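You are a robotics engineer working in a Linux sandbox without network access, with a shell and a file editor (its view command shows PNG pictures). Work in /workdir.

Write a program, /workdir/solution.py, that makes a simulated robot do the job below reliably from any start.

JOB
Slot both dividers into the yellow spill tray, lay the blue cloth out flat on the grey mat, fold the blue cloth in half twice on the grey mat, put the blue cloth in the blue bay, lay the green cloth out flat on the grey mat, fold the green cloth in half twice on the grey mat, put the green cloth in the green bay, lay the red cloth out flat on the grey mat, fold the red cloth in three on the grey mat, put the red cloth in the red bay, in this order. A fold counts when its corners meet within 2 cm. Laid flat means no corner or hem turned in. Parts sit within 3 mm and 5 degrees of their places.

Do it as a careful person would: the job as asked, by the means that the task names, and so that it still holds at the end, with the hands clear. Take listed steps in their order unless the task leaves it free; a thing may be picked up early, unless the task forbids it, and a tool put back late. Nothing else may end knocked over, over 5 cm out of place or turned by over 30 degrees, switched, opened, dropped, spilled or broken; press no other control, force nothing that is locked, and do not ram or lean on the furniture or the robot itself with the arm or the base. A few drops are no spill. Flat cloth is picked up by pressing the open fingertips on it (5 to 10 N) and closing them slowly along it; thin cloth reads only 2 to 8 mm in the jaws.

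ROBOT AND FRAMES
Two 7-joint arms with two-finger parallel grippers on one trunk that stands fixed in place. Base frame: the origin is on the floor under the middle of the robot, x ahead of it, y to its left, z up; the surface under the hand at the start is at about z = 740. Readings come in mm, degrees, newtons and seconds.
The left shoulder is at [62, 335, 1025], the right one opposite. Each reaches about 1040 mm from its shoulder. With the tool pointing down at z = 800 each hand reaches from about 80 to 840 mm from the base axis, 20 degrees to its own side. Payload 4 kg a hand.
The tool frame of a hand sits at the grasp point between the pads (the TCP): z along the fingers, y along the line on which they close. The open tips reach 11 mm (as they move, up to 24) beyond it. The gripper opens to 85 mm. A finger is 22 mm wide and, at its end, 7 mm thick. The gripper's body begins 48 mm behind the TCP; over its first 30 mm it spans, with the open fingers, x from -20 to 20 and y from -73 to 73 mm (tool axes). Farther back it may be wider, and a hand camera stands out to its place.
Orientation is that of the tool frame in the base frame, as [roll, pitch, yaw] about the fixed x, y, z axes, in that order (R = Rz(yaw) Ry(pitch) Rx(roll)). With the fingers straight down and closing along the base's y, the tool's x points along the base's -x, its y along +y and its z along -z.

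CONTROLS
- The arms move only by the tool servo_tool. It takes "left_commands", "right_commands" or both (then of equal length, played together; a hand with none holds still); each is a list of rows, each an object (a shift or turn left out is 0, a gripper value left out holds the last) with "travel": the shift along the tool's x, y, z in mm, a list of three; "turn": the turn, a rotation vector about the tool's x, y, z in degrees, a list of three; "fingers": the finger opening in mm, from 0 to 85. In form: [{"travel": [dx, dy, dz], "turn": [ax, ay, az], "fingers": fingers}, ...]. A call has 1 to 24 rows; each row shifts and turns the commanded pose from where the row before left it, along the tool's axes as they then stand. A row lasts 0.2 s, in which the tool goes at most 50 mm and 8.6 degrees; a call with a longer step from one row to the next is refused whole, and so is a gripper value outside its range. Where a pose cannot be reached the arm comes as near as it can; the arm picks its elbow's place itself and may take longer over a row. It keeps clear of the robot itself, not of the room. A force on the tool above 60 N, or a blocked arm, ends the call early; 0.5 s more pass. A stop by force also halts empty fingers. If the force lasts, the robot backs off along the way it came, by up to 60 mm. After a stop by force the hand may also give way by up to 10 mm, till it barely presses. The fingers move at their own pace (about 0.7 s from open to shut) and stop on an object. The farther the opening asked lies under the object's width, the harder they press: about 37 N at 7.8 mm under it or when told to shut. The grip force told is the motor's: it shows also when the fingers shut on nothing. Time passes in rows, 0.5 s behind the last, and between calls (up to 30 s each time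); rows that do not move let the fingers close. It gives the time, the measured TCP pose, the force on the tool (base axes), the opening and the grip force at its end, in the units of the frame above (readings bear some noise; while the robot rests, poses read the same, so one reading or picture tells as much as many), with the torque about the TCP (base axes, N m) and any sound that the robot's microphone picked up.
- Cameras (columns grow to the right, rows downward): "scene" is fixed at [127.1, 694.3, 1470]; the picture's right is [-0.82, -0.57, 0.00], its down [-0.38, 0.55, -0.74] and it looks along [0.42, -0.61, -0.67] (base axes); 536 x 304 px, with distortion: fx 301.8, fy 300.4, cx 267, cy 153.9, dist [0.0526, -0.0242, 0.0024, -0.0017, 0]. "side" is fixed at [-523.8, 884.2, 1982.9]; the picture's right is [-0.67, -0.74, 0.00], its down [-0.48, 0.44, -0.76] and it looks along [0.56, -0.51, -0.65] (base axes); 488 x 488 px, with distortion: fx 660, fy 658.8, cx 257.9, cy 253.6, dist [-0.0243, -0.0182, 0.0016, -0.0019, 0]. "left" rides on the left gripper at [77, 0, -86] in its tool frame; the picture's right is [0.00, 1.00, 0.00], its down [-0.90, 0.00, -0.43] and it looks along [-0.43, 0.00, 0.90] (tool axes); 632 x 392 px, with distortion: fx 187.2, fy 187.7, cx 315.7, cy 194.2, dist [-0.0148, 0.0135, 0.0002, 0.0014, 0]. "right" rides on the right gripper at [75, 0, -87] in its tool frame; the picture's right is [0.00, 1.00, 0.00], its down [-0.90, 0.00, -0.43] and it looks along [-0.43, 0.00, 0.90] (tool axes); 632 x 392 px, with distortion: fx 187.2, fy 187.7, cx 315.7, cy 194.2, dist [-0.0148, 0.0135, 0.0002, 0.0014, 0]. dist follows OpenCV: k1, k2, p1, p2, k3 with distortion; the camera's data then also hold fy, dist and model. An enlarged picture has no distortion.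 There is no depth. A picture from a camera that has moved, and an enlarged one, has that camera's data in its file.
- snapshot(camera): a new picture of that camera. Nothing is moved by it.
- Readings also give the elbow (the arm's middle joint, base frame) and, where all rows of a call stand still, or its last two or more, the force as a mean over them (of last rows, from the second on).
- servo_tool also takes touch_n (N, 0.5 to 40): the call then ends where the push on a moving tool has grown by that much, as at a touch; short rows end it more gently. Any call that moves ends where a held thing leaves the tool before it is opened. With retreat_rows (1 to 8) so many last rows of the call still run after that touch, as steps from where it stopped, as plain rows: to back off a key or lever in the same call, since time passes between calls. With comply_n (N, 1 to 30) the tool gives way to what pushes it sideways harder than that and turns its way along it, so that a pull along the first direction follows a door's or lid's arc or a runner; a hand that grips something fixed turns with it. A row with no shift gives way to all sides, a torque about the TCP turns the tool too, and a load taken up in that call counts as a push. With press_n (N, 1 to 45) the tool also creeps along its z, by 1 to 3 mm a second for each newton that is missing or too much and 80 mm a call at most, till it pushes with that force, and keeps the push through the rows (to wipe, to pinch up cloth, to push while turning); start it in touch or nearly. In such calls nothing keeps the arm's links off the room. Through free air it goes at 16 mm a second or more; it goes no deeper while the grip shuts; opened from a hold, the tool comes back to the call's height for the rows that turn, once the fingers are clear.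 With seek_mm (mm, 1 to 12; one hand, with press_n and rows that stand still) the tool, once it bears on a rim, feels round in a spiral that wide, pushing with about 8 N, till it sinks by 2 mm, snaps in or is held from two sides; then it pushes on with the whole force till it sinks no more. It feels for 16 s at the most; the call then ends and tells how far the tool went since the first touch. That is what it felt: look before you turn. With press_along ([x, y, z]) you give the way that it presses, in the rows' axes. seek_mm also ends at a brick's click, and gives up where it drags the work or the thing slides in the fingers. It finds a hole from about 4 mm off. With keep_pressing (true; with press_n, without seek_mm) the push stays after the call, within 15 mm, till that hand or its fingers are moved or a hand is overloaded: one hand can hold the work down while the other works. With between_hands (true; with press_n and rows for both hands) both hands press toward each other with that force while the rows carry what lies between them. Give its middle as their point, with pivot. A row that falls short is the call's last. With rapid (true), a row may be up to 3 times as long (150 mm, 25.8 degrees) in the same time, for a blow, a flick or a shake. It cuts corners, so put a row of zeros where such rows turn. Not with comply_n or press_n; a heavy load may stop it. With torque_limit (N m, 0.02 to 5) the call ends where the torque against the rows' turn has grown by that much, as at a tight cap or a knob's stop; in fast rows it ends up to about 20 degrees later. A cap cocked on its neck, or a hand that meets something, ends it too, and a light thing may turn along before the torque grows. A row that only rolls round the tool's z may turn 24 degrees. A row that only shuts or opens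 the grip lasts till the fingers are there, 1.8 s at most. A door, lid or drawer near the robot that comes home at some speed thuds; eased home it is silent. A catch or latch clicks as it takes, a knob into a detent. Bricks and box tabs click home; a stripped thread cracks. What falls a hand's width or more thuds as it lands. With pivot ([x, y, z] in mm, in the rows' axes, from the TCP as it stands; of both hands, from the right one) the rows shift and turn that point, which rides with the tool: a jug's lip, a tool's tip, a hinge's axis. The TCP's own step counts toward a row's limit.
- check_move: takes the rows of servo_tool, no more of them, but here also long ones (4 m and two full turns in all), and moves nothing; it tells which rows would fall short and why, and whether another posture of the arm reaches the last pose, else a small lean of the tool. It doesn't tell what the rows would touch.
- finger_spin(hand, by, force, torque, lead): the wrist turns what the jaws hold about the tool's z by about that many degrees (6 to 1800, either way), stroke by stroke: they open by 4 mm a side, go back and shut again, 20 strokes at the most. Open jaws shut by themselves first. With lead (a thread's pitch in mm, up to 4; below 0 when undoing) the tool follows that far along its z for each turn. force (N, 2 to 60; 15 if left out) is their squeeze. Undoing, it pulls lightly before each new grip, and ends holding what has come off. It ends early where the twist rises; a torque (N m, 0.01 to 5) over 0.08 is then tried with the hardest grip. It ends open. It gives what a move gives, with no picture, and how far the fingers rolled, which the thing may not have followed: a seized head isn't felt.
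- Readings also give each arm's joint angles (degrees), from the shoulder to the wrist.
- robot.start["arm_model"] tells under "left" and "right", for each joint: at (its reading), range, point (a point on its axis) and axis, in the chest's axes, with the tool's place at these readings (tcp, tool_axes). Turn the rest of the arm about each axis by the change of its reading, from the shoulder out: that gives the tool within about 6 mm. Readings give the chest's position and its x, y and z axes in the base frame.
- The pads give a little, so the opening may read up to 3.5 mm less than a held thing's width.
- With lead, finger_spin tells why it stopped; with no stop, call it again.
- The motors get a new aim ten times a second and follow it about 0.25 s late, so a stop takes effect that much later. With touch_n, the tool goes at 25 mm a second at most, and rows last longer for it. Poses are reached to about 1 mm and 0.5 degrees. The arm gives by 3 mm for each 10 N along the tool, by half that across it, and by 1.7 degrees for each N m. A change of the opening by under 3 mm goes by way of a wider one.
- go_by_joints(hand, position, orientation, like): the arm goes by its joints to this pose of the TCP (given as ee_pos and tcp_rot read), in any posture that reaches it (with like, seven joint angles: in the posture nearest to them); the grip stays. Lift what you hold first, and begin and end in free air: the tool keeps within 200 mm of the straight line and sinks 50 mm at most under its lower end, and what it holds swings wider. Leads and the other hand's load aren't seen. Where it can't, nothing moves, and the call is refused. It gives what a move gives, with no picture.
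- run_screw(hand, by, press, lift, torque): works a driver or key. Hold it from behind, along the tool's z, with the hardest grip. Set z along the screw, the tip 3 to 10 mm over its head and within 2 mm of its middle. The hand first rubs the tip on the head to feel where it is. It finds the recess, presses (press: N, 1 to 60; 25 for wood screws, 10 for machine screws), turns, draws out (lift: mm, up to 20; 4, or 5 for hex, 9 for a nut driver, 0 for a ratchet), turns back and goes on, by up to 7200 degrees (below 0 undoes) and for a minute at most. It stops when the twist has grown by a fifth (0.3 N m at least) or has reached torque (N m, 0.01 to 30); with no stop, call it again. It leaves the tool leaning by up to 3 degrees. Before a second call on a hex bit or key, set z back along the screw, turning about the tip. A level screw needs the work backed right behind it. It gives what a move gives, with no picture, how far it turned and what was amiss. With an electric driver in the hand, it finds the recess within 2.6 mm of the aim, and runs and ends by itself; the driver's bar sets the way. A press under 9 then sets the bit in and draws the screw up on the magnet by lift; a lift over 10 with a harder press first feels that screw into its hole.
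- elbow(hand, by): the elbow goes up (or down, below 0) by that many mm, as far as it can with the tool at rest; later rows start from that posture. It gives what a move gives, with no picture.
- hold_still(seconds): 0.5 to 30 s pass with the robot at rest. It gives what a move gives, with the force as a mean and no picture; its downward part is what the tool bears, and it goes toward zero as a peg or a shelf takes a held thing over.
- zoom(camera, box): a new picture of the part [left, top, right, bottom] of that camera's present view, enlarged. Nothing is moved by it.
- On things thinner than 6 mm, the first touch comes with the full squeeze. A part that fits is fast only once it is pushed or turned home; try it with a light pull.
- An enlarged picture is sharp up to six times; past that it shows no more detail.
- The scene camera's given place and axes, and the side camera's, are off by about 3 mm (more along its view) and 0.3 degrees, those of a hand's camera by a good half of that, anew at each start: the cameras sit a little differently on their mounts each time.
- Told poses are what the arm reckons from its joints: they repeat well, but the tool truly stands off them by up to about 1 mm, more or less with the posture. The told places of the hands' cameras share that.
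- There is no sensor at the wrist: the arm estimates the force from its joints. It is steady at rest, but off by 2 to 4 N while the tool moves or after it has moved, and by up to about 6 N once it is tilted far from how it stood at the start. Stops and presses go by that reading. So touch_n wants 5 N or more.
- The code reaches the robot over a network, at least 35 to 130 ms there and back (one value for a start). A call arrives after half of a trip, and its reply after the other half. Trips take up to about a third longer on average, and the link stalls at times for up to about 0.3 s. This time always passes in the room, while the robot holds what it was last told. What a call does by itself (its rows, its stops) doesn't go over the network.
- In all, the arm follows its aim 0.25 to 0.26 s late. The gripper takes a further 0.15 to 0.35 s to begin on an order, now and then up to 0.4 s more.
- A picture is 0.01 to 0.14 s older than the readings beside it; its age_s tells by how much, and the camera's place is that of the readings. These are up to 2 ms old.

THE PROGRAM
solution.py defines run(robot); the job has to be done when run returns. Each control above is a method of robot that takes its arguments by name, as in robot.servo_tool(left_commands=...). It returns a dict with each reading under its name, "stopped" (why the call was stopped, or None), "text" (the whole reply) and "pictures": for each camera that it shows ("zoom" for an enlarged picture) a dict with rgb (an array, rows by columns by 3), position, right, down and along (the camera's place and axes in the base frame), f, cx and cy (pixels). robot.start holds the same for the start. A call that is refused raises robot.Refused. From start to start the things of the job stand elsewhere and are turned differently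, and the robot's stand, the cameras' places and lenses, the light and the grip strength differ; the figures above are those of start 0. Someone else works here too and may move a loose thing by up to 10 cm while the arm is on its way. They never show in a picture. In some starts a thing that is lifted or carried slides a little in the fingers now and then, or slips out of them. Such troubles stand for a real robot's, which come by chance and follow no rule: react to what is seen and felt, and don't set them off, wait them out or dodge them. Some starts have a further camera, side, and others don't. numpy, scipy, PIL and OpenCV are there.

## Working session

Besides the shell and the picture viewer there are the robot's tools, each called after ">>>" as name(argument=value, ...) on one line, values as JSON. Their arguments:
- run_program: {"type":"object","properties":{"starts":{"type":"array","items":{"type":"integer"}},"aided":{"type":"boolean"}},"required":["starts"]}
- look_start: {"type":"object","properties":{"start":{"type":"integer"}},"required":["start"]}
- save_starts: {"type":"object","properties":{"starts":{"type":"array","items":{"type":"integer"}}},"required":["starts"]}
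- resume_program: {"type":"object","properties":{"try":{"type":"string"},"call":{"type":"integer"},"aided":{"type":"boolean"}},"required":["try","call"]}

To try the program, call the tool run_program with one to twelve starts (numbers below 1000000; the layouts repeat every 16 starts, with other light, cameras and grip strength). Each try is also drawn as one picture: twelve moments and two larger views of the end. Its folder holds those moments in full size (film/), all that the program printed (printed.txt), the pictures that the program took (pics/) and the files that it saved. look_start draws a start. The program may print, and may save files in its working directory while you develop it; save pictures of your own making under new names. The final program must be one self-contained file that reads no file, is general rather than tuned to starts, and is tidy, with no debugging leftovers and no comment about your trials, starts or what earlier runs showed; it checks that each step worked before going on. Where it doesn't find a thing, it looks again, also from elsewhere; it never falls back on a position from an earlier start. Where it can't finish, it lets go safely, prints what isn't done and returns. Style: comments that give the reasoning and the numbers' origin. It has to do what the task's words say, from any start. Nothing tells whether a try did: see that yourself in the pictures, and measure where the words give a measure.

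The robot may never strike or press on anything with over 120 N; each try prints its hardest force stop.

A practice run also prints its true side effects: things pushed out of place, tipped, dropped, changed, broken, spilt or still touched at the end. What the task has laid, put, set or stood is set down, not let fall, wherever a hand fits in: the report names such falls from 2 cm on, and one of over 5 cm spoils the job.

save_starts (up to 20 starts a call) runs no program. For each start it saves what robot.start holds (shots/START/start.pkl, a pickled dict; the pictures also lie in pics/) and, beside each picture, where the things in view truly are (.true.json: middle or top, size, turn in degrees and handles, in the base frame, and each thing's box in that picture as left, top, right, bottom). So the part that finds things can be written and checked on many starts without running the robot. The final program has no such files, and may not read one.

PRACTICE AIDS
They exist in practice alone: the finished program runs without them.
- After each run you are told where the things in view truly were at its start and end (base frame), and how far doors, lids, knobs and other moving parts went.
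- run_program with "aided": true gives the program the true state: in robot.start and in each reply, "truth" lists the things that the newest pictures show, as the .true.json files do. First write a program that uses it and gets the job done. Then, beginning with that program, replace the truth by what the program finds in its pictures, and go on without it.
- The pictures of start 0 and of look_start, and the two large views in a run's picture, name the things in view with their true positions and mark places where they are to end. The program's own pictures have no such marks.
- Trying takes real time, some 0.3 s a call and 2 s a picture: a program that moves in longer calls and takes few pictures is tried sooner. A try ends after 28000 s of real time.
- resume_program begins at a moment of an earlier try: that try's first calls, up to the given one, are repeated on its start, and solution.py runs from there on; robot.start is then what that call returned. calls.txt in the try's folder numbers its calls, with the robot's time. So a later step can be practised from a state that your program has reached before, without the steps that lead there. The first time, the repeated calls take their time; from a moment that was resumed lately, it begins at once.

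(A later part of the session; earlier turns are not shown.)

```bash
cd /workdir; cat dev/d_cloth.py | head -520
```

```text
# ---------------------------------------------------------------- handling cloth

PRESS = 7.  # Newtons on the fingertips while they shut; the middle of the 5 to 10 that cloth asks for.
SHORT = 2.  # A turned hem is aimed this far short of the opposite edge, since it creeps on as it is pressed flat.
LAYER = 1.7  # The thickness of the cloth.
PLEAT = 16.  # So much cloth goes into each side of a pleat in the jaws.

# Where a pose is out of reach: (a lean away from the shoulder, less of the slant asked for), in degrees; the least first.
EASINGS = sorted(itertools.product((0, 8, -8, 16, -16, 24, -24), (0, 10, 20, 35)), key=lambda e: abs(e[0]) + e[1])


def tip_pose(point, z, rot):
    """The pose with the shut fingertips over the point and their lowest edge at height z."""
    return vec(point, z + 11 * abs(rot[2, 0]) + 7 * abs(rot[2, 1])) - TIP * rot[:, 2], rot


class Grip:
    """A pinch: the open jaws come down with their middle at `first` and shut at `point`, along
    `inward`. With a tilt, the finger on the side away from `inward` is the lower one."""

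    def __init__(self, first, point, inward, width, tilt=0., lean_cost=0.5, z=MAT_TOP):
        self.first, self.point, self.inward, self.width, self.tilt, self.z = first, point, inward, width, tilt, z
        self.lean_cost, self.slant_cost, self.least_bend, self.scrapes = lean_cost, 0., 27, False
        # The openings that tell of a good hold. Empty jaws read 0.1 mm or less, a pleat of one layer 1.5 to 3.
        self.gaps = 0.5, 20

    def pose(self, rot, opening):
        """The hand's pose at this opening, if `rot` is its orientation at the full width. The tilt grows as
        the jaws close, so that the outer finger stays on the table and no hem slips through under it."""
        more = min(self.tilt * (self.width + 7) / (opening + 7), max(10, self.tilt)) - self.tilt
        rot = tipped(more * self.scrapes, heading(self.inward)) @ rot
        return vec(self.point + (self.first - self.point) * opening / self.width, 0) - TIP * rot[:, 2], rot


def pleat(point, across, width=42., **options):
    """A pinch with both fingers on the cloth."""
    return Grip(point, point, across, width, **options)


def hem_grip(edge, inward, pinned=False, bite=30., lean_cost=0.5, tilt=2.):
    """A pinch square to an edge, with the outer finger on the table beside it. The plain one draws
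    the top layer toward the edge. In the pinned one the inner finger stays put while the outer
    one shoves all layers into the jaws, and the rest of the cloth lies still."""
    first = edge + (bite - 8) / 2 * inward
    return Grip(first, edge + bite * inward if pinned else first, inward, bite + 8, tilt, lean_cost)


class Cloth:
    def __init__(self, rig, room, colour):
        self.rig, self.room, self.colour, self.size = rig, room, colour, vec(CLOTHS[colour])
        self.square = self.size[0] == self.size[1]
        self.place = None  # Where it is thought to lie.
        self.ahead, self.crosswise = np.zeros(2), False  # The way it was last trailed, and whether by opposite corners.
        self.balks = 0  # How often in a row it could not be taken up for the first fold.
        self.missed = []  # Where pinches have failed since it last moved.
        self.snag = None  # Where it has held fast to the mat when it was to be lifted.
        self.touched = False

    @property
    def mat(self):
        return self.room.mat

    # -- looking

    def clings_to(self, hand):
        """Whether the cloth shows right below the open fingertips, as it does if it has caught on one of them."""
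        rig = self.rig
        pic, reach = rig.call('snapshot', camera=hand)['pictures'][hand], rig.gap(hand) / 2 + 15
        below = np.array([[(0, y, z) for y in np.linspace(-reach, reach, 30)] for z in range(20, 45, 3)])
        return np.mean(sample(pic, rig.pos(hand) + below @ rig.rot(hand).T, colour_strength(pic['rgb'], self.colour))[0] > 0.42) > 0.1

    def view(self, place, radius, height):
        """The outline, if the cloth lies about there and is wholly in view."""
        rig = self.rig
        for _ in range(4):
            centre = vec(place, MAT_TOP + height)
            self.room.present('left', rig.view_pose('left', centre, 400, 0))
            shape = find_cloth(rig.close_up('left', ring(centre, radius, MAT_TOP)), self.colour, centre, self.mat, self.room.over_tray)
            caught = [h for h in HANDS if self.touched and not (shape and shape.whole) and self.clings_to(h)]
            if caught:
                self.strip_off(caught[0])
                place, radius = self.mat, 235
                continue
            if shape is None:
                break
            self.place = place = (shape.outline.min(0) + shape.outline.max(0)) / 2
            if shape.whole:
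                return shape
            radius = max(radius + 40, 195)
        return None

    def look(self, radius=195., height=1.):
        """The outline of the cloth on the table. From the tray it is fetched there first."""
        room = self.room
        for _ in range(6):
            if self.place is None or not room.over_tray(self.place):
                spots = room.search(lambda pic: spot_cloth(pic, self.colour, room.over_tray), self.mat + vec(150, 230))
                for place in itertools.chain([] if self.place is None else [self.place], spots):
                    shape = self.view(place, radius, height)
                    if shape is not None:
                        return shape
            shape = self.seen_in_tray(room.tray[:2], 200)
            self.place = shape and room.tray[:2]
            if shape:
                self.fetch(shape)
        raise Trouble('the %s cloth is not to be seen' % self.colour)

    # -- planning and doing one move of the cloth

    def ways(self, hand, grip, track):
        """All ways in which the hand can take the grip and follow the track of (place, height over
        the mat, swing about the vertical[, slant of the fingers, its heading]): a list of (cost, poses, bodies)."""
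        rig, chain, found = self.rig, self.rig.chain[hand], []
        fingers = grip.first + (grip.width / 2 + 7) * np.outer((1, -1), grip.inward)
        # The table ends some 25 mm before the mat.
        if grip.z == MAT_TOP and (self.room.over_tray(fingers, 14).any() or fingers[:, 0].min() < self.mat[0] - MAT[0] / 2 - 25):
            return found
        # At the pinch the hand leans only about the closing line, so that both fingers touch.
        for side, lean in itertools.product((90, -90), (0, 8, -8, 16, -16, 24, -24, 32, -32)):
            spin = heading(grip.inward) + side
            rot = tipped(grip.tilt, heading(grip.inward)) @ hand_down(spin, lean, spin)
            poses, cost, swung = [tip_pose(grip.point, grip.z, rot)], grip.lean_cost * abs(lean), 0
            cost += 60 * self.room.has_failed(hand, poses[0])
            postures = [self.room.posture(hand, poses[0], grip.least_bend) if rig.reaches(hand, *self.room.above(poses[0])) else None]
            for xy, height, swing, *slant in track:
                if postures[-1] is None:
                    break
                degrees, toward = slant or (0, 0)
                turned = turn_about(UP, swing) @ rot
                for extra, short in EASINGS:
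                    if short <= degrees:
                        pose = tip_pose(xy, MAT_TOP + height, tipped(extra, rig.outward(hand, xy)) @ tipped(degrees - short, toward) @ turned)
                        posture = self.room.posture(hand, pose, grip.least_bend)
                        if posture is not None:
                            break
                # The wrist must not have to go round the other way, which would wring the cloth.
                wrung = abs(rig.tilt_and_spin(hand, *pose)[3] - rig.tilt_and_spin(hand, *poses[-1])[3] - swing + swung) > 120
                poses.append(pose)
                postures.append(None if wrung else posture)
                cost, swung = cost + 0.15 * abs(extra) + grip.slant_cost * short, swing
            if postures[-1] is not None:
                # The right arm is to keep its wrist well bent where its elbow is near the wall.
                cost += 4 * (hand == 'right') * max(max(33 - q[5], 0) * (q[0] < 15) for q in postures)
                # Near the end of the wrist's roll, an arm drops its elbow to gain room.
                cost += 0.8 * max(max(abs(q[6]) for q in postures) - 145, 0)
                found.append((cost, poses, [chain.body(pose) for pose in poses]))
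        return sorted(found, key=lambda way: way[0])

    def plan(self, choices):
        """The best of the choices, each (cost, {hand: (grip, track)}, anything), as
        ({hand: (grip, poses)}, anything); or None."""
        best, least = None, np.inf
        for cost, jobs, note in sorted(choices, key=lambda c: c[0]):
            if cost >= least:
                break
            options = list(itertools.takewhile(bool, (self.ways(h, *job) for h, job in jobs.items())))
            for ways in itertools.product(*options) if len(options) == len(jobs) else ():
                total = cost + sum(w[0] for w in ways)
                if total >= least:
                    continue
                room = min(map(clearance, ways[0][2], ways[1][2])) if len(ways) == 2 else 50
                total += max(30 - room, 0)
                if room > 15 and total < least:
                    best, least = ({h: (jobs[h][0], w[1]) for h, w in zip(jobs, ways)}, note), total
        return best

    def work_jaws(self, jobs, start, end):
        """With the fingertips pressed on the cloth, go from one share of the grips' widths to another."""
        rig = self.rig
        # The push must have built up before the fingers begin to move.
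        rig.play({h: [{'fingers': start * grip.width}] * 8 for h, (grip, _) in jobs.items()}, press_n=PRESS)
        for _ in range(4):
            count = max(int(max(abs(end * grip.width - rig.gap(h)) for h, (grip, _) in jobs.items()) // 4), 1)
            rows = {}
            for h, (grip, poses) in jobs.items():
                openings = np.linspace(min(rig.gap(h), grip.width), end * grip.width, count + 1)
                steps = rows_through([grip.pose(poses[0][1], w) for w in openings])
                rows[h] = [dict(row, fingers=float(w)) for row, w in zip(steps, openings[1:])] * any(
                    norm(g.first - g.point) for g, _ in jobs.values()) + [{'fingers': end * grip.width}]
            # A call may end early where cloth slips about between the fingers.
            if not rig.play(rows, press_n=PRESS):
                return

    def pinch(self, jobs):
        """Tells whether all hands have a hold."""
        rig = self.rig
        firsts = {h: (poses[0][0] + vec(grip.first - grip.point, 1), poses[0][1]) for h, (grip, poses) in jobs.items()}
        failed, self.touched = list(jobs), True
        if self.room.approach(firsts, {h: grip.width for h, (grip, _) in jobs.items()}):
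            self.work_jaws(jobs, 1., 0.)
            failed = [h for h, (grip, _) in jobs.items() if not grip.gaps[0] < rig.gap(h) < grip.gaps[1]]
            if not failed:
                self.missed = []
                return True
            # Opened on the cloth, the fingers draw the pleat out again.
            self.work_jaws(jobs, 0., 0.85)
        self.missed += [jobs[h][0].point for h in failed]
        rig.move({h: (rig.pos(h) + 70 * UP, None) for h in jobs})
        return False

    def carry(self, jobs, step, first=1, last=None):
        """Follow the tracks to their ends even if a hand loses its hold, so that nothing is let fall."""
        blocked = self.rig.follow({h: poses[first:last] for h, (_, poses) in jobs.items()}, step)
        if blocked and first == 1:
            tips = min(blocked, key=lambda pos: pos[2])
            self.snag = tips[:2] if tips[2] < MAT_TOP + TIP + 40 else None

    @staticmethod
    def landing(hem, ahead, swing):
        """The stages of a track that put a held hem down at `hem`; see set_down."""
        low, end = LAYER + 3, hem - 2 * PLEAT * ahead
        return [(end, low, swing), (end + 20 * ahead, low, swing)] + [
            (hem - back * ahead, low + z, swing, slant, heading(-ahead)) for back, z, slant in ((37, 37, 25), (74, 62, 50), (31, 28, 15), (12, 0, 15))]

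    def set_down(self, jobs):
        """The pinch has doubled the hem over, and the cloth keeps that crease. So the jaws open, stand the
        flap up, take it anew, bend it the other way and put it down."""
        rig = self.rig
        rig.set_fingers(jobs, 26)
        self.carry(jobs, 7, -5, -4)
        rig.set_fingers(jobs, 0)
        # Bent by one hand alone, the hem would draw the cloth askew.
        self.carry(jobs, 25, -4 if all(rig.gap(h) > 0.5 for h in jobs) else -1)
        self.withdraw(jobs)

    def withdraw(self, jobs, opening=14):
        """Open a little and draw the fingers back along themselves, then up."""
        rig = self.rig
        rig.set_fingers(jobs, opening)
        rig.move({h: (rig.pos(h) - 28 * rig.rot(h)[:, 2], None) for h in jobs}, step=25)
        rig.move({h: (rig.pos(h) + 60 * UP, None) for h in jobs}, step=25, fingers=40)

    def strip_off(self, hand):
        """Trail a cloth that has caught on a finger across the mat; the other hand holds it there while the finger is drawn out."""
        rig, other, side = self.rig, HANDS[hand == 'left'], 1 if hand == 'left' else -1

        def pose(y, z, camera):
            return tip_pose(vec(np.clip(self.mat[0], 400, 450), self.mat[1] + side * y), MAT_TOP + z, hand_down(camera * side * 60))

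        self.room.travel({hand: pose(-70, 300, 1)})
        rig.move({hand: [pose(30, 120, 1), pose(125, 20, 1)]})
        rig.move({other: [pose(-40, 120, -1), pose(0, 70, -1), pose(0, 3, -1)]}, fingers=60)
        rig.set_fingers([other], *[60] * 8, 0, press_n=PRESS)
        rig.move({hand: pose(220, 70, 1)}, step=12, fingers=20)
        self.withdraw([other], 36)

    def pull_free(self, shape):
        """Cloth that holds fast to the mat comes free when it is drawn along the mat and over its edge."""
        point = shape.nearest(self.snag)
        point = point + 18 * unit(shape.centre - point) if norm(point - self.snag) < 25 else self.snag
        goals = [point + ((self.mat + MAT / 2 - point) @ way + 65) * way for way in (X, Y)]
        plan = self.plan([(norm(goal - point) / 10, {h: (pleat(point, along(turn)), [(goal, 3, 0), (goal, 40, 0)])}, None)
                          for goal in goals for turn in range(0, 180, 45) for h in HANDS])
        self.snag = None
        if plan and self.pinch(plan[0]):
            self.carry(plan[0], 12)
            self.withdraw(plan[0], 36)

    # -- laying out

    def drag_out(self, grip):
        """Lift the cloth by a corner till it hangs free, and trail it across the mat."""
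        x, choices, in_tray = np.clip(self.mat[0], 400, 450), [], self.room.over_tray(grip.point)
        # Over the tray the left arm would meet the parked right one.
< truncated lines 267-295 >
...d) > 0 else -1)
        crosswise = spacing > self.size.max()
        for (ahead, cost), order, turns in itertools.product(((X, 0), (-X, 8), (-Y, -4)), (HANDS, HANDS[::-1]), (0, 1)):
            swing = wrap(heading(ahead) - heading(inward))
            swing -= turns * 360 * np.sign(swing)
            # The mat is longer along y, and so the cloth is to lie.
            wide, deep = self.size[::-1] if ahead[0] else self.size
            if abs(swing) > 190 or (hem and hem != wide) or (crosswise and ahead[1]):
                continue
            onward = turn_about(UP, swing)[:2, :2] @ unit(chord)
            middle = self.mat + 40 * crosswise * Y - max(wide - 28 - spacing, 0) * (not hem) / 2 * onward
            deep = norm(self.size) / 2 + 25 if crosswise else deep
            hang = (deep if hem or crosswise else np.hypot(self.size.max(), self.size.max() - spacing)) - 25
            start = middle - (deep / 2 + (55 if ahead[0] > 0 else 25 if ahead[0] else 110)) * ahead
            jobs, centre = {}, grips[0].point + chord / 2
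            for h, grip, side in zip(order, grips, (-0.5, 0.5)):
                turn = swing + wrap(heading(inward) - heading(grip.inward)) * (not crosswise)
                line, end = side * spacing * onward, middle + deep / 2 * ahead
                # Half way to the mat, the hem has made half of its swing.
                jobs[h] = grip, [(grip.point, 140, 0), ((centre + start) / 2 + turn_about(UP, swing / 2)[:2, :2] @ (side * chord), hang + 30, turn / 2),
                                 (start + side * norm(chord) * onward, hang + 30, turn), (start + line + 20 * ahead, hang - 5, turn),
                                 (end + line - 100 * ahead, 50, turn), (end + line - 60 * ahead, 20, turn)
                                 ] + self.landing(end + line, ahead, turn)[:1 if crosswise else None]
                grip.slant_cost = 0.15
            choices.append((0.1 * abs(swing) + cost, jobs, (ahead, onward)))
        plan = self.plan(choices)
        if plan and self.pinch(plan[0]):
            jobs, (self.ahead, onward), self.crosswise = *plan, crosswise
            self.carry(jobs, 42, 1, 4)
            if not hem:
                more = self.stretch(jobs, min(spacing + 110, norm(self.size))) - spacing
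                # The hand on the tray's side keeps clear of it.
                shift = max(more - 30, 0) / 2 * Y * abs(onward[1])
                jobs = {h: (grip, [(pos + vec(side * more * onward + shift, 0), rot) for pos, rot in poses])
                        for side, (h, (grip, poses)) in zip((-0.5, 0.5), jobs.items())}
            self.carry(jobs, 42, 4, 8)
            self.withdraw(jobs, 36) if crosswise else self.set_down(jobs)
            self.place = self.mat
        return plan is not None

    def hem_length(self, length):
        return self.size[np.abs(self.size - length).argmin()]

    def offers(self, shape, top_only):
        """The ways to take hold that the outline offers, best first: (merit, grips, spacing, hem). With
        top_only both fingers stand on the cloth, so that a hem is parted from what lies under it."""
        found, count = [], len(shape.outline)

        def grip_at(index):
            edge, inward = shape.outline[index % count], shape.inward[index % count]
            return pleat(edge + 21 * inward, inward, 34) if top_only else hem_grip(edge, inward)

        if shape.area > 0.85 * self.size.prod():
            for k in range(4):
                a, b = shape.quad[k], shape.quad[(k + 1) % 4]
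                e, hem = unit(b - a), self.hem_length(shape.sides[k] + 6)
                beside = np.abs((shape.outline - a) @ normal(e)) < 5
                flaws = shape.missing[k] + shape.missing[(k + 1) % 4] + abs(shape.sides[k] - hem) + 100 * np.mean(shape.shadow[beside])
                points = [shape.outline[np.linalg.norm(shape.outline - p, axis=1).argmin()] for p in (a + 15 * e, b - 15 * e)]
                found.append((400 - 4 * flaws, [hem_grip(p, normal(e)) for p in points], norm(points[0] - points[1]), hem))
        # A long straight side is likely a hem if it casts little shadow, ends at a right angle, and hung lowest and so lies hindmost.
        for start, length, angles in shape.straights():
            side = shape.span(start, 0, length)
            ends = [15 + 35 / np.tan(np.radians(np.clip(angle, 35, 90))) for angle in angles]
            grips = [grip_at(start + int(ends[0])), grip_at(start + length - int(ends[1]))][::1 if abs(angles[0] - 90) < abs(angles[1] - 90) else -1]
            trust = (0.85 + 0.25 * shape.inward[side].mean(0) @ self.ahead) / (1 + (np.mean(shape.shadow[side]) / 0.16) ** 2)
            trust /= 1 + (np.abs(vec(angles) - 90).min() / 25) ** 2
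            spacing = norm(grips[1].point - grips[0].point)
            if 115 < spacing and length < self.size.max() + 12:
                found.append((trust * (spacing - 40), grips, spacing, None))
        # Any two corners of the cloth's own will do, whatever lies between them.
        rear = (shape.outline @ self.ahead).min() + 25 * norm(self.ahead)
        own = [1 / (1 + (c['doubt'] * (0.6 if c['tip'] @ self.ahead < rear else 0.85)) ** 3) for c in shape.corners]
        for (corner, trust), (other, other_trust) in itertools.permutations(zip(shape.corners, own), 2):
            grips, length = [grip_at(corner['index'] + 14), grip_at(other['index'] - 14)], (other['index'] - corner['index']) % count
            apart, hem = norm(grips[1].point - grips[0].point), self.hem_length(length + 6)
            if length < count / 2 and 110 < apart < self.size.max() - 20:
                straight = abs(length - hem) < 20 and apart > hem - 42
                found.append((trust * other_trust * (300 if straight else 200), grips,
                              apart if straight else max(apart, self.size.min() - 28), hem if straight else None))
        # The two ends of a long narrow shape are opposite corners; hung by them, the cloth opens to a triangle.
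        points = shape.outline[::4]
        a, b = (points[i] for i in divmod(int(np.linalg.norm(points[:, None] - points, axis=2).argmax()), len(points)))
        if norm(b - a) > 0.6 * norm(self.size):
            ends = [(p, unit(points[np.linalg.norm(points - p, axis=1) < 45].mean(0) - p)) for p in (a, b)]
            found.append((70 if shape.area < 0.48 * self.size.prod() and not self.crosswise else 30, [pleat(p + 18 * inward, inward) for p, inward in ends], norm(self.size) - 40, None))
        for corner, trust in zip(shape.corners, own):
            inward = unit(corner['sides'][1] + corner['sides'][-1])
            found.append((45 * trust, [pleat(corner['tip'] + 18 * inward, inward)], None, None))
        return sorted(found, key=lambda f: -f[0] * 0.3 ** sum(norm(g.point - p) < 15 for g in f[1] for p in self.missed))

    def on_mat(self, shape, margin=4):
        return (np.abs(shape.outline - self.mat) < MAT / 2 + margin).all()

    def is_spread(self, shape):
        """A hem that is turned in takes 16 mm or more off a side."""
        due = min((self.size[[0, 1, 0, 1]], self.size[[1, 0, 1, 0]]), key=lambda sides: norm(sides - shape.sides))
        return np.abs(shape.sides - due).max() < 15 and shape.area > 0.9 * self.size.prod() and self.on_mat(shape)

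    def is_flat(self, shape):
        """A corner that is turned in leaves a gap of 11 mm or more."""
        return self.is_spread(shape) and shape.missing.max() < 9 and shape.area > 0.925 * self.size.prod()

    def smooth_corner(self, shape, corner):
        """A corner that is turned in on top is opened by one finger, while the other holds the cloth down behind it."""
        turned_in = shape.nearest(corner) - corner
        inward, width = unit(turned_in), max(2 * norm(turned_in) + 8, 32)
        point = corner + (width + 7) * inward
        grip = Grip(point - width / 2 * inward, point, inward, width, -0.7)
        plan = self.plan([(5 * (h == 'right'), {h: (grip, [])}, h) for h in HANDS])
        if plan and self.room.approach({plan[1]: (plan[0][plan[1]][1][0][0] + 2 * UP, plan[0][plan[1]][1][0][1])}, 0):
            self.work_jaws(plan[0], 0., 1.)
            self.rig.move({plan[1]: (self.rig.pos(plan[1]) + 60 * UP, None)}, step=30)

    def put_aside(self):
        """Draw the cloth off the mat, and away from the tray and the robot. Tells whether it was moved."""
        shape = self.view(self.mat, 240, 1)
        if shape is None:
            return False
        away = unit(np.maximum(unit(shape.centre - self.mat), 0.25))
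        point = shape.outline[(shape.outline @ away).argmax()]
        point = point + 30 * unit(shape.centre - point)
        plan = self.plan([(turn / 9 - far / 10, {'left': (pleat(point, along(heading(away) + turn)), [
            (point, 120, 0), (self.mat + far * away, 120, 0), (self.mat + far * away, 20, 0)])}, None)
            for turn in (0, 45, 90, 135) for far in (350, 400, 450)])
        if plan is None or not self.pinch(plan[0]):
            return False
        self.carry(plan[0], 40)
        self.withdraw(plan[0], 36)
        return True

    def intruder(self, shape):
        """The colour of another cloth that has got onto the mat, or None."""
        plan = Plan(shape.plan.pic, self.mat - MAT / 2 + 12, self.mat + MAT / 2 - 12, MAT_TOP, 2.)
        for colour in CLOTHS.keys() - {self.colour}:
            if largest_patch(plan, plan.map(colour_strength(plan.pic['rgb'], colour)) > 0.5, 600) is not None:
                return colour
        return None

    def lay_flat(self, anew):
        """Look and lay, over and over, till it lies flat on the mat. With `anew`, it is laid once at the least."""
        area, stalls, smoothed, stubborn = 0, 0, False, False
        for count in range(45):
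            shape = self.look()
            if self.snag is not None:
                self.pull_free(shape)
                continue
            other = self.intruder(shape)
            if other and Cloth(self.rig, self.room, other).put_aside():
                continue
            ears = shape.quad[(shape.missing > 7) & (shape.missing < 36)]
            if len(ears) and not smoothed and (self.is_spread(shape) or (stubborn and shape.area > 0.8 * self.size.prod())):
                for corner in ears:
                    self.smooth_corner(shape, corner)
                smoothed = True
                continue
            # A corner that smoothing has not opened is turned under; the next lay brings it to the top.
            smoothed, stubborn = False, smoothed and len(ears) > 0
            if self.is_flat(shape) and (count or not anew):
                return shape
            # What lies on the tray is not in the outline.
            if self.room.over_tray(shape.outline, 8).any():
                far = np.linalg.norm(shape.outline - self.room.tray[:2], axis=1).argmax()
                if self.drag_out(pleat(shape.outline[far] + 25 * shape.inward[far], shape.inward[far])):
                    continue
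            # A cloth that comes no further open has been held by two layers.
            stalls = stalls + 1 if 0.4 < shape.area / self.size.prod() < 0.8 and shape.area < 1.08 * area else 0
            area = shape.area
            for _, grips, spacing, hem in self.offers(shape, stalls % 2 == 1):
                if self.lay(grips, spacing, hem) if spacing else self.drag_out(*grips):
                    break
        raise Trouble('the %s cloth does not lie flat' % self.colour)

    # -- folding

    def fits(self, shape, side, least, most):
        """Whether the outline is a rectangle on the mat within these sizes, along the edge that faces `side` and square to it."""
        extent = shape.extent(side)
        return (extent > least).all() and (extent < most).all() and shape.area > 0.86 * extent.prod() and self.on_mat(shape, 10)

    def drape(self, choices):
        """Fold without touching a corner: lift the cloth by two pleats on the line of the fold, so that both parts hang
        down, and trail them onto the mat; the hinder part ends on top. Each choice is (cost, the two grips, the
        swing about the vertical, where their middle ends, the way of trailing, the lengths that hang, longest first)."""
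        plans = []
        for (cost, grips, swing, end, ahead, hangs), order in itertools.product(choices, (HANDS, HANDS[::-1])):
            # Each hem brushes along for a good way before more cloth comes down, or a curled one would be tucked under.
            slant = 30 if ahead[1] else 8
            stages = [(0, 6, slant), (0.2 * hangs[-1] + 5, 0.25 * hangs[-1] + 4, slant)]
            for hang in hangs[::-1]:
                run = stages[-1][0] + 0.8 * hang - stages[-1][1]
                stages += [(run + 10, 0.8 * hang, 0), (run + 10 + (75 if hang == hangs[0] else 50), 0.95 * hang, 0)]
            stages.append((stages[-1][0] + 10, hangs[0] + 30, 0))
            middle, jobs = (grips[0].point + grips[1].point) / 2, {}
            for h, grip in zip(order, grips):
                line = end + turn_about(UP, swing)[:2, :2] @ (grip.point - middle)
                jobs[h] = grip, [(grip.point, hangs[0] + 30, 0)] + [(line - s * ahead, z, swing, slant, heading(-ahead)) for s, z, slant in stages[::-1]]
                grip.slant_cost = 0.1
            plans.append((cost + 0.1 * abs(swing), jobs, (ahead, end - (hangs[0] / 2 - 10) * ahead)))
        plan = self.plan(plans)
        if plan is None or not self.pinch(plan[0]):
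            self.balks += 1
            return False
        jobs, (self.ahead, self.place), self.balks = *plan, 0
        self.carry(jobs, 25)
        self.withdraw(jobs)
        return True

    def first_fold(self, shape, side, part, crease, ahead):
        """The choice for drape that folds so many mm at the edge facing `side` onto the rest, with the crease ending at `crease`."""
        a, b, c, d = shape.edge(side)
        e, depth = unit(b + c - a - d), norm(c + d - a - b) / 2
        length = self.hem_length(depth)
        # What the outline lacks of the cloth's length is in the hem that was last held, which curls up.
        inset = length / 2 - part - (length - depth) / 2 * normal(e) @ self.ahead
        middle, reach = (a + b + c + d) / 4 - inset * normal(e), norm(b + c - a - d) / 4 - 20
        grips = [pleat(middle + sign * reach * e, normal(e), 34) for sign in (-1, 1)]
        hangs = sorted({part - PLEAT, length - part - PLEAT}, reverse=True)
        return grips, wrap(heading(ahead) - heading(normal(e))), crease - PLEAT * ahead, ahead, hangs

    def turn_over(self, shape, side, layers):
        """Take the hem that faces `side` over to the opposite edge, as one turns a page. Of a
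        halved cloth (which makes 4 layers) it is the two far corners that have to meet."""
        a, b, c, d = shape.tips(side)
        e, halved = unit(b - a), layers == 4
        start, goal = max((a, d), (b, c), key=lambda pair: pair[0] @ X) if halved else ((a + b) / 2, (c + d) / 2)
```

```bash
cd /workdir; cat dev/xu.py; cat dev/z_run.py; sed -n 520,720p dev/d_cloth.py; python3 -m pyflakes final.py 2>&1 | head
```

```text
# ======== DEV ONLY (log without truth)
import pickle, time
np.set_printoptions(precision=1, suppress=True, linewidth=200)
T0 = time.time(); TAG = ['']; LOG = open('log.txt', 'w')
def log(*a): print('%4.0f' % (time.time() - T0), *a, file=LOG, flush=True)
def op(s): TAG[0] = s; log('OP', s)
_call = Rig.call
def call(self, control, **kw):
    r = _call(self, control, **kw); self.n = getattr(self, 'n', 0) + 1
    ex = [l for l in r['text'].split('\n') if not l.startswith(('left_', 'right_', 'chest', 'time_s', 'taken', 'stops so')) and 'joints allow' not in l and 'of its own' not in l and 'hardest press' not in l]
    if control in ('zoom', 'snapshot'):
        pickle.dump(dict(pic=list(r['pictures'].values())[0], truth=None, tag=TAG[0]), open('p%03d.pkl' % self.n, 'wb')); log('#%d' % self.n, control, kw['camera'], TAG[0])
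    else:
        hs = [h for h in HANDS if h + '_commands' in kw or kw.get('hand') == h]
        log('#%d' % self.n, 't=%.1f' % r['time_s'], '' if control == 'servo_tool' else control, {k: v for k, v in kw.items() if 'commands' not in k and k not in ('position', 'orientation', 'like')} or '', *['%s p=%s F=%s gap=%s q=%s' % (h[0].upper(), self.pos(h), self.force(h), self.gap(h), np.round(r[h + '_joint angles']).astype(int)) for h in hs], ('!! ' + ' | '.join(ex)) if ex else '')
    return r
Rig.call = call
def hook(cls, name, before=None, after=None):
    f = getattr(cls, name)
    def g(self, *a, **k):
        if before: before(self, *a, **k)
        r = f(self, *a, **k)
        if after: after(self, r, *a, **k)
        return r
    setattr(cls, name, g)
def seen(s, sh, *a, **k):
    if sh: log('SEEN %.2f' % (sh.area / s.size.prod()), sh.sides.round().astype(int), sh.missing.round().astype(int), 'at', (sh.centre - s.mat).round().astype(int))
def packet(s, r, sh, *a):
    log('CHECK', bool(r), sh.extent(Y), 'fill %.2f rough %.2f curl %.2f' % (sh.area / sh.extent(Y).prod(), sh.roughness(Y), s.curl(sh)), sh.missing.round())
hook(Cloth, 'look', after=seen); hook(Cloth, 'seen_in_tray', after=seen)
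hook(Cloth, 'put_away', before=lambda s: op('begin ' + s.colour), after=lambda s, r: log('DONE', s.colour, s.rig.reply['time_s']))
hook(Divider, 'slot_in', before=lambda s: op(s.name), after=lambda s, r: log('DONE', s.name, s.rig.reply['time_s']))
hook(Room, 'survey', after=lambda s, r: log('ROOM', s.mat, s.tray))
hook(Cloth, 'plan', after=lambda s, r, *a: log('PLAN', r and ''.join('%s%d' % (h[0].upper(), arc(-p[0][1][2, 2])) for h, (g, p) in r[0].items())))
hook(Cloth, 'lay', before=lambda s, g, d, hem: op('lay%d%s%s' % (d, 'W' if hem else '', 'T' if g[0].width == 34 else '')))
for _n, _t in dict(drag_out='single', drape='foldA', turn_over='foldC', deliver='stow', fetch='fetch', put_aside='aside', strip_off='strip', pull_free='pullfree').items():
    hook(Cloth, _n, before=lambda s, *a, _t=_t: op(_t))
hook(Cloth, 'smooth_corner', before=lambda s, sh, c: op('smooth%d' % norm(sh.nearest(c) - c)))
hook(Cloth, 'is_stowed', after=packet); hook(Cloth, 'is_folded', after=packet)
hook(Cloth, 'is_halved', after=lambda s, r, sh: log('HALF', bool(r), sh.extent(X)))
hook(Cloth, 'third_is_in', after=lambda s, r, sh: log('THIRD', bool(r), sh.extent(Y), 55 + np.median(sh.end_details(s.ahead, (8, 28), (55, 125)), axis=1).argmin(1)))
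hook(Cloth, 'pinch', after=lambda s, r, jobs: log('PINCH', [s.rig.gap(h) for h in jobs] if r else 'miss'))
hook(Cloth, 'clings_to', after=lambda s, r, h: log('CLINGS', h, r))
hook(Room, 'approach', after=lambda s, r, *a: r or log('!! UNREACHED'))


# ---------------------------------------------------------------- the job

def run(robot):
    rig = Rig(robot)
    room = Room(rig)
    dividers = [Divider(rig, room, 'long divider', 338, (0, -16), 0, 23, 2), Divider(rig, room, 'short divider', 163, (0, 68.5), -90, 0, 0)]
    steps = [('finding the tray and the mat', room.survey)]
    steps += [('slotting the %s in' % divider.name, divider.slot_in) for divider in dividers]
    steps += [('laying out, folding and stowing the %s cloth' % colour, Cloth(rig, room, colour).put_away) for colour in CLOTHS]
    for done, (_, step) in enumerate(steps):
        try:
            step()
        except (Trouble, robot.Refused) as trouble:
            print('Stopped: %s. Not done: %s.' % (trouble, '; '.join(name for name, _ in steps[done:])))
            break
    room.let_go()
        start, goal = max((a, d), (b, c), key=lambda pair: pair[0] @ X) if halved else ((a + b) / 2, (c + d) / 2)
        ahead, reach = unit(goal - start), norm(goal - start)
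        swing, jobs, low = 2 * wrap(heading(ahead) - heading(normal(e))), [], LAYER * layers + 3
        behind = min(70, 0.28 * reach)
        for corner, way in sorted(((a, e), (b, -e)), key=lambda end: end[0] @ X):
            # The nearer end of a halved cloth is its crease; at the farther one the two layers lie loose.
            loose = not halved or len(jobs) == 1
            hem = shape.nearest(corner + (18 if halved and loose else 16) * way)
            target = hem + (reach - 2 * (hem - start) @ ahead - SHORT) * ahead
            # Of two layers, a leaning finger lets the lower hem slip through; at the crease that does no harm.
            scrapes = halved and loose
            grip = hem_grip(hem, normal(e), True, 32 if halved else 30, 3 if scrapes else 0.5, 3 if loose else 4.5)
            grip.gaps, grip.slant_cost, grip.least_bend, grip.scrapes, track = (0.5, 12), 0.4 if loose else 0.1, 0 if halved else 24, scrapes, []
            for angle, slant in ((20, 0), (65, 0), (110, 0.4), (150, 1), (175, 1)):
                x, z = (reach / 2 - 2 * PLEAT) * along(180 - angle)
                share = 0.5 + x / reach
                track.append((hem + share * (target - hem), max(0.95 * z, low), swing * share, slant * 45, heading(-ahead)))
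            target = target - (halved and loose) * 4 * way
            ironing = [(track[-1][0] + 20 * ahead, 52, swing, 15, heading(-ahead))] + [
                (target - s * ahead, z, swing) for s, z in ((behind, 45), (behind, low), (16, low))]
            jobs.append((grip, track + (track[-1:] * 4 + ironing if jobs else ironing + ironing[-1:] * 4)))
        plan = self.plan([(0, dict(zip(order, jobs)), order) for order in (HANDS, HANDS[::-1])])
        if plan is None or not self.pinch(plan[0]):
            return False
        jobs, order = plan
        self.carry(jobs, 25, 1, 6)
        # The page slides on the cloth below at the least touch, so one hand holds it while the other irons.
        for h, first in zip(order, (6, 10)):
            self.iron(h, jobs[h][1][first:first + 4])
        self.rig.move({h: (self.rig.pos(h) + 60 * UP, None) for h in jobs}, step=25)
        self.place = (c + d) / 2 - reach / 4 * ahead
        return True

    def iron(self, hand, poses):
        """The pinch has doubled the hem over. A finger sweeps it open from behind, and both press it flat and stay on it."""
        rig = self.rig
        rig.set_fingers([hand], 16)
        rig.move({hand: (rig.pos(hand) - 28 * rig.rot(hand)[:, 2], None)}, step=25)
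        rig.move({hand: poses[:3]}, step=30, fingers=25)
        rig.move({hand: poses[3]}, step=8)
        rig.set_fingers([hand], *[25] * 6, press_n=5, keep_pressing=True)

    def open_out(self, shape, side):
        """Undo a fold: lift the top layer by its hem, which lies along the edge that faces `side`, and lay the cloth anew."""
        a, b = shape.edge(side)[:2]
        e = unit(b - a)
        grips = [pleat(p + 30 * normal(e), normal(e), 36) for p in (a + 20 * e, b - 20 * e)]
        if abs(norm(b - a) - self.size[0]) < 20:
            self.lay(grips, norm(b - a) - 40, self.size[0])

    def is_halved(self, shape):
        return self.fits(shape, X, (252, 122), (268, 136))

    def third_is_in(self, shape):
        """The flap's hem shows as a dark line, which has to lie nearly 100 mm from the crease at both ends."""
        depths = 55 + np.median(shape.end_details(self.ahead, (8, 28), (55, 125)), axis=1).argmin(1)
        return self.fits(shape, Y, (250, 191), (267, 214)) and (depths >= 88).all()

    def curl(self, shape):
        """The greatest contrast from 20 mm inside the packet's loose corners on. Smooth cloth gives
        up to 0.13; a top corner that has curled back that far gives 0.2 and more."""
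        if self.square:
            return np.abs(shape.end_details(Y, (5, 60), (5, 60))[1, 10:33, 10:33]).max()
        return np.abs(shape.end_details(self.ahead, (9, 32), (21, 55))).max()

    def is_folded(self, shape):
        """A hem that misses its place by 20 mm, either way, makes the packet some 10 mm larger than it should be."""
        if self.square:
            neat = self.fits(shape, X, (118, 118), (134.5, 137.5)) and shape.roughness(Y) < 0.1
        else:
            neat = self.fits(shape, Y, (250, 92), (269, 113))
        return neat and self.curl(shape) < 0.165

    def fold_in_four(self, shape):
        half = self.size[0] / 2
        # For the second fold the hands stand close together. They do so best with the open edge's middle at y = 50, and at
        # x = 470 or, on a mat that lies far enough to the left, up to 530; within that, the packet is to be in line with its bay.
        in_line = self.room.in_tray(self.room.labels[self.colour])[0] + half / 2
        best = vec(np.clip(in_line, 470, 530 if self.mat[1] > 0 else 470), 50)
        crease = np.clip(best, self.mat - (5, 24), self.mat + (130, 24)) - half * X
        if not self.drape([(0, *self.first_fold(shape, side, half, crease, -X)) for side in (X, Y, -Y)]):
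            return None
        for _ in range(4):
            shape = self.look(170, 2.5)
            if not self.is_halved(shape):
                break
            if self.turn_over(shape, -Y, 4):
                shape = self.look(170, 6)
                if self.is_folded(shape):
                    return shape
                top = shape.tips(X)[1]
                self.drag_out(pleat(top + 35 * unit(shape.centre - top), unit(shape.centre - top)))
                return None
        self.open_out(shape, X)
        return None

    def fold_in_three(self, shape):
        """Like a letter: one third is laid in, and the other over it."""
        # The right hand cannot lean as the last move needs beyond y = 200, so the fold goes to the left only on a mat that lies far to the right.
        ways = ((20 * (self.mat[1] > 35), self.mat + 150 * Y, Y), (10, self.mat - 85 * Y, -Y))
        ends = [side for side in (X, -X, Y, -Y) if shape.extent(side)[0] < shape.extent(side)[1]]
        if not self.drape([(cost, *self.first_fold(shape, side, 99, *way)) for side in ends for cost, *way in ways]):
            return None
        for _ in range(4):
            shape = self.look(180, 1.5)
            if not self.third_is_in(shape):
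                break
            if self.turn_over(shape, -self.ahead, 3):
                shape = self.look(170, 4)
                if self.is_folded(shape):
                    return shape
                self.open_out(shape, self.ahead)
                break
        return None

    # -- stowing

    def slide_in(self, shape):
        """The choices for drawing the folded cloth by the crease on its right side over the tray's wall into its bay."""
        room, (edge, e), depth = self.room, shape.middle_of_edge(-Y), shape.extent(-Y)[1]
        (x, y), wall, jobs = room.labels[self.colour], TRAY[1] / 2, []
        end, swing = y - depth / 2 + 2 * PLEAT, wrap(room.tray[2] - heading(e))
        # The rim is 33 mm above the mat, the dividers 43; the long one lies 16 mm beyond the tray's middle.
        way = [(wall + 45, 40), (wall + 10, 52), (wall - 40, 52)] if y > 0 else [(wall + 45, 45), (wall + 10, 60), (-50, 60)]
        # The long packet would crumple if one hand drew it.
        for aside in (0,) if self.square else (-65, 65):
            grip = hem_grip(edge + aside * e, normal(e), True, 38, 1, 3 if self.square else 4)
            # A pleat of the top layer alone is thinner, and would pull the packet open.
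            grip.gaps, grip.scrapes = (3.5, 20), not self.square
            jobs.append((grip, [(grip.point, 12, 0)] + [(room.in_tray(vec(x + aside, y)), z, swing, 20 * (aside < 0 and y < 0), -90)
                                                        for y, z in way + [(end - 6, 42), (end - 6, 20), (end, 12)]]))
        return [(0, dict(zip(HANDS[-len(jobs):], jobs)), None)]

    def deliver(self, choices):
        plan = self.plan(choices)
        if plan is None or not self.pinch(plan[0]):
            return False
        self.carry(plan[0], 25)
        self.rig.set_fingers(plan[0], 30)
        self.rig.move({h: (self.rig.pos(h) + 90 * UP, None) for h in plan[0]}, step=30)
        return True

    def seen_in_tray(self, place, radius):
        rig, centre = self.rig, vec(place, FLOOR + 6)
        self.room.present('right', rig.view_pose('right', centre, 360, 0))
        return find_cloth(rig.close_up('right', ring(centre, radius, FLOOR)), self.colour, centre, self.mat)

    def is_stowed(self, shape):
        """Whether it lies within its bay, and no layer has slid out."""
        bay = self.room.in_tray(self.room.labels[self.colour])
        half, least, most = ((82, 83), (116, 116), (137, 135)) if self.square else ((169, 66), (244, 88), (272, 112))
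        inside = np.abs((shape.outline - bay) @ turn_about(UP, self.room.tray[2])[:2, :2]) < vec(half) + 3
        extent = shape.extent(Y)
        # A layer that lies askew leaves a notch at a corner. The walls' shade deepens all contrasts.
        if self.square:
            neat = shape.missing.max() < 11.5 and shape.roughness(Y) < 0.12 and self.curl(shape) < 0.245
        else:
            neat = shape.missing.max() < 16 and self.curl(shape) < 0.18
        # The pleat by which it was drawn takes up to a tenth off its area.
        return neat and inside.all() and (extent > least).all() and (extent < most).all() and shape.area > 0.8 * extent.prod()

    def fetch(self, shape):
        """Take the cloth out of the tray, by a place near its outline where the fingers are clear of walls and dividers."""
        points = (shape.outline + 30 * shape.inward)[::10]
        x, y = ((points - self.room.tray[:2]) @ turn_about(UP, self.room.tray[2])[:2, :2]).T
        free = np.min([TRAY[0] / 2 - abs(x), TRAY[1] / 2 - abs(y), abs(y + 16), np.where(y > -16, abs(x), 99)], axis=0)
        merit = np.minimum(free, 45) + 0.1 * np.linalg.norm(points - shape.centre, axis=1)
        merit -= [30 * sum(norm(point - p) < 15 for p in self.missed) for point in points]
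        for point in points[np.argsort(-merit)[:5]]:
            if self.drag_out(pleat(point, unit(shape.centre - point), z=FLOOR + 8)):
                return

    def stow(self, shape):
        """Tells whether the folded cloth has got into its bay and is still well folded."""
        room = self.room
        for _ in range(4):
            room.check_tray()
            if self.deliver(self.slide_in(shape)):
                self.place = room.in_tray(room.labels[self.colour])
                shape = self.seen_in_tray(self.place, 130 if self.square else 170)
                return shape is not None and self.is_stowed(shape)
            shape = self.look(170, 5)
            if not self.is_folded(shape):
                break
        return False

    def put_away(self):
        """Whatever step fails, the cloth is laid out flat again."""
        for _ in range(12):
            shape = self.lay_flat(self.balks > 1)
            shape = self.fold_in_four(shape) if self.square else self.fold_in_three(shape)
            if shape and self.stow(shape):
                return
        raise Trouble('the %s cloth is not folded and put away' % self.colour)
python3.13: No module named pyflakes
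```

>>> run_program(starts=[100,101,102,103], aided=false)

```text
start 100: the program ran to its end; ended at 2675 s after 1304 calls; force stops 0; side effects: none; picture: runs/059_start100/film.png
truly, at the start (base frame, mm): long divider middle [751.0, -164.0, 760.0], turned -78.0 degrees; short divider middle [623.0, -165.0, 765.0], turned -87.0 degrees; blue cloth middle [387.0, 436.0, 759.0], its own corners [[368.0, 489.0, 741.0], [326.0, 406.0, 741.0], [416.0, 316.0, 742.0], [457.0, 512.0, 741.0]], 38% lying open; grey mat top [375.0, 110.0, 741.0], turned -90.0 degrees; blue bay top [319.0, -172.0, 744.0], turned -90.0 degrees; green cloth middle [664.0, 370.0, 756.0], its own corners [[679.0, 399.0, 741.0], [723.0, 331.0, 751.0], [671.0, 432.0, 776.0], [573.0, 435.0, 741.0]], 25% lying open; green bay top [490.0, -172.0, 744.0], turned -90.0 degrees; red cloth middle [610.0, 176.0, 758.0], its own corners [[587.0, 196.0, 741.0], [643.0, 82.0, 742.0], [571.0, 225.0, 768.0], [570.0, 296.0, 741.0]], 23% lying open; red bay top [405.0, -324.0, 744.0], turned -90.0 degrees; spill tray middle [405.0, -240.0, 757.0], turned -90.0 degrees; divider stand middle [644.0, -164.0, 748.0], turned -87.0 degrees
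truly, at the end (base frame, mm): long divider middle [405.0, -256.0, 764.0], turned 180.0 degrees; short divider middle [405.0, -172.0, 764.0], turned 90.0 degrees; blue cloth middle [322.0, -183.0, 751.0], its own corners [[382.0, -126.0, 756.0], [383.0, -131.0, 745.0], [377.0, -130.0, 770.0], [377.0, -119.0, 753.0]], 24% lying open; grey mat top [375.0, 110.0, 741.0], turned -90.0 degrees; blue bay top [320.0, -172.0, 744.0], turned -90.0 degrees; green cloth middle [497.0, -173.0, 751.0], its own corners [[551.0, -110.0, 745.0], [548.0, -126.0, 760.0], [556.0, -106.0, 747.0], [563.0, -123.0, 751.0]], 25% lying open; green bay top [491.0, -172.0, 744.0], turned -90.0 degrees; red cloth middle [286.0, 184.0, 755.0], its own corners [[231.0, 95.0, 747.0], [331.0, 149.0, 746.0], [291.0, 354.0, 744.0], [270.0, 199.0, 753.0]], 31% lying open; red bay top [405.0, -324.0, 744.0], turned -90.0 degrees; spill tray middle [405.0, -240.0, 757.0], turned -90.0 degrees; divider stand middle [644.0, -164.0, 748.0], turned -87.0 degrees
Stopped: the red cloth does not lie flat. Not done: laying out, folding and stowing the red cloth.

start 101: the program ran to its end; ended at 777 s after 385 calls; force stops 0; side effects: none; picture: runs/059_start101/film.png
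truly, at the start (base frame, mm): long divider middle [889.0, -279.0, 760.0], turned -86.0 degrees; short divider middle [727.0, -247.0, 765.0], turned -96.0 degrees; blue cloth middle [448.0, 350.0, 755.0], its own corners [[412.0, 415.0, 741.0], [390.0, 321.0, 747.0], [525.0, 230.0, 744.0], [513.0, 457.0, 741.0]], 46% lying open; grey mat top [475.0, 10.0, 741.0], turned -90.0 degrees; blue bay top [419.0, -272.0, 744.0], turned -90.0 degrees; green cloth middle [686.0, 363.0, 754.0], its own corners [[691.0, 402.0, 741.0], [774.0, 373.0, 755.0], [682.0, 422.0, 763.0], [573.0, 361.0, 741.0]], 29% lying open; green bay top [590.0, -272.0, 744.0], turned -90.0 degrees; red cloth middle [800.0, 99.0, 760.0], its own corners [[771.0, 132.0, 741.0], [794.0, -2.0, 742.0], [762.0, 104.0, 780.0], [789.0, 221.0, 741.0]], 26% lying open; red bay top [505.0, -424.0, 744.0], turned -90.0 degrees; spill tray middle [505.0, -340.0, 757.0], turned -90.0 degrees; divider stand middle [749.0, -249.0, 748.0], turned -96.0 degrees
truly, at the end (base frame, mm): long divider middle [505.0, -357.0, 764.0], turned 180.0 degrees; short divider middle [505.0, -273.0, 764.0], turned 90.0 degrees; blue cloth middle [422.0, -269.0, 749.0], its own corners [[482.0, -203.0, 750.0], [478.0, -204.0, 745.0], [477.0, -217.0, 756.0], [474.0, -202.0, 756.0]], 27% lying open; grey mat top [475.0, 10.0, 741.0], turned -90.0 degrees; blue bay top [420.0, -272.0, 744.0], turned -90.0 degrees; green cloth middle [592.0, -274.0, 749.0], its own corners [[645.0, -205.0, 751.0], [642.0, -204.0, 749.0], [644.0, -217.0, 757.0], [634.0, -204.0, 749.0]], 26% lying open; green bay top [591.0, -272.0, 744.0], turned -90.0 degrees; red cloth middle [507.0, -424.0, 749.0], its own corners [[629.0, -471.0, 751.0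], [630.0, -391.0, 766.0], [380.0, -394.0, 762.0], [387.0, -460.0, 750.0]], 33% lying open; red bay top [505.0, -424.0, 744.0], turned -90.0 degrees; spill tray middle [505.0, -340.0, 757.0], turned -90.0 degrees; divider stand middle [749.0, -249.0, 748.0], turned -96.0 degrees

start 102: the program ran to its end; ended at 3620 s after 1790 calls; force stops 0; side effects: none; picture: runs/059_start102/film.png
truly, at the start (base frame, mm): long divider middle [815.0, -217.0, 760.0], turned 76.0 degrees; short divider middle [688.0, -235.0, 765.0], turned -99.0 degrees; blue cloth middle [427.0, 450.0, 756.0], its own corners [[401.0, 524.0, 741.0], [378.0, 414.0, 742.0], [456.0, 378.0, 741.0], [508.0, 543.0, 741.0]], 41% lying open; grey mat top [425.0, 60.0, 741.0], turned -90.0 degrees; blue bay top [369.0, -222.0, 744.0], turned -90.0 degrees; green cloth middle [748.0, 392.0, 756.0], its own corners [[770.0, 428.0, 741.0], [806.0, 362.0, 741.0], [759.0, 455.0, 753.0], [674.0, 470.0, 743.0]], 25% lying open; green bay top [540.0, -222.0, 744.0], turned -90.0 degrees; red cloth middle [665.0, 98.0, 760.0], its own corners [[645.0, 123.0, 741.0], [683.0, -16.0, 742.0], [630.0, 66.0, 780.0], [627.0, 209.0, 741.0]], 24% lying open; red bay top [455.0, -374.0, 744.0], turned -90.0 degrees; spill tray middle [455.0, -290.0, 757.0], turned -90.0 degrees; divider stand middle [710.0, -238.0, 748.0], turned -99.0 degrees
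truly, at the end (base frame, mm): long divider middle [455.0, -309.0, 764.0], turned 0.0 degrees; short divider middle [456.0, -224.0, 764.0], turned 90.0 degrees; blue cloth middle [370.0, -227.0, 751.0], its own corners [[427.0, -165.0, 745.0], [426.0, -167.0, 753.0], [426.0, -155.0, 755.0], [427.0, -168.0, 750.0]], 24% lying open; grey mat top [425.0, 60.0, 741.0], turned -90.0 degrees; blue bay top [370.0, -224.0, 744.0], turned -90.0 degrees; green cloth middle [543.0, -229.0, 751.0], its own corners [[601.0, -171.0, 747.0], [596.0, -164.0, 758.0], [602.0, -163.0, 746.0], [578.0, -160.0, 749.0]], 25% lying open; green bay top [541.0, -224.0, 744.0], turned -90.0 degrees; red cloth middle [456.0, -383.0, 751.0], its own corners [[326.0, -413.0, 763.0], [339.0, -343.0, 755.0], [586.0, -348.0, 747.0], [577.0, -424.0, 771.0]], 31% lying open; red bay top [456.0, -376.0, 744.0], turned -90.0 degrees; spill tray middle [456.0, -292.0, 757.0], turned -90.0 degrees; divider stand middle [710.0, -238.0, 748.0], turned -99.0 degrees

start 103: the program ran to its end; ended at 1772 s after 861 calls; force stops 0; side effects: none; picture: runs/059_start103/film.png
truly, at the start (base frame, mm): long divider middle [881.0, -241.0, 760.0], turned 80.0 degrees; short divider middle [724.0, -126.0, 765.0], turned -86.0 degrees; blue cloth middle [455.0, 403.0, 757.0], its own corners [[444.0, 458.0, 741.0], [390.0, 398.0, 741.0], [539.0, 298.0, 745.0], [518.0, 499.0, 741.0]], 40% lying open; grey mat top [475.0, 60.0, 741.0], turned -90.0 degrees; blue bay top [420.0, -222.0, 744.0], turned -90.0 degrees; green cloth middle [759.0, 383.0, 755.0], its own corners [[775.0, 419.0, 741.0], [828.0, 354.0, 742.0], [755.0, 443.0, 758.0], [678.0, 458.0, 741.0]], 27% lying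 open; green bay top [591.0, -222.0, 744.0], turned -90.0 degrees; red cloth middle [701.0, 118.0, 759.0], its own corners [[677.0, 154.0, 741.0], [714.0, 22.0, 742.0], [657.0, 110.0, 798.0], [666.0, 237.0, 741.0]], 24% lying open; red bay top [505.0, -374.0, 744.0], turned -90.0 degrees; spill tray middle [505.0, -290.0, 757.0], turned -90.0 degrees; divider stand middle [746.0, -124.0, 748.0], turned -86.0 degrees
truly, at the end (base frame, mm): long divider middle [504.0, -306.0, 764.0], turned 0.0 degrees; short divider middle [504.0, -222.0, 764.0], turned 90.0 degrees; blue cloth middle [426.0, -232.0, 751.0], its own corners [[493.0, -191.0, 747.0], [487.0, -176.0, 750.0], [493.0, -187.0, 751.0], [488.0, -174.0, 745.0]], 24% lying open; grey mat top [475.0, 60.0, 741.0], turned -90.0 degrees; blue bay top [420.0, -222.0, 744.0], turned -90.0 degrees; green cloth middle [586.0, -231.0, 751.0], its own corners [[633.0, -166.0, 759.0], [635.0, -169.0, 745.0], [638.0, -167.0, 750.0], [626.0, -162.0, 767.0]], 25% lying open; green bay top [591.0, -222.0, 744.0], turned -90.0 degrees; red cloth middle [502.0, -378.0, 750.0], its own corners [[378.0, -419.0, 762.0], [384.0, -357.0, 759.0], [624.0, -326.0, 750.0], [628.0, -405.0, 761.0]], 32% lying open; red bay top [505.0, -374.0, 744.0], turned -90.0 degrees; spill tray middle [505.0, -290.0, 757.0], turned -90.0 degrees; divider stand middle [744.0, -125.0, 748.0], turned -86.0 degrees
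```

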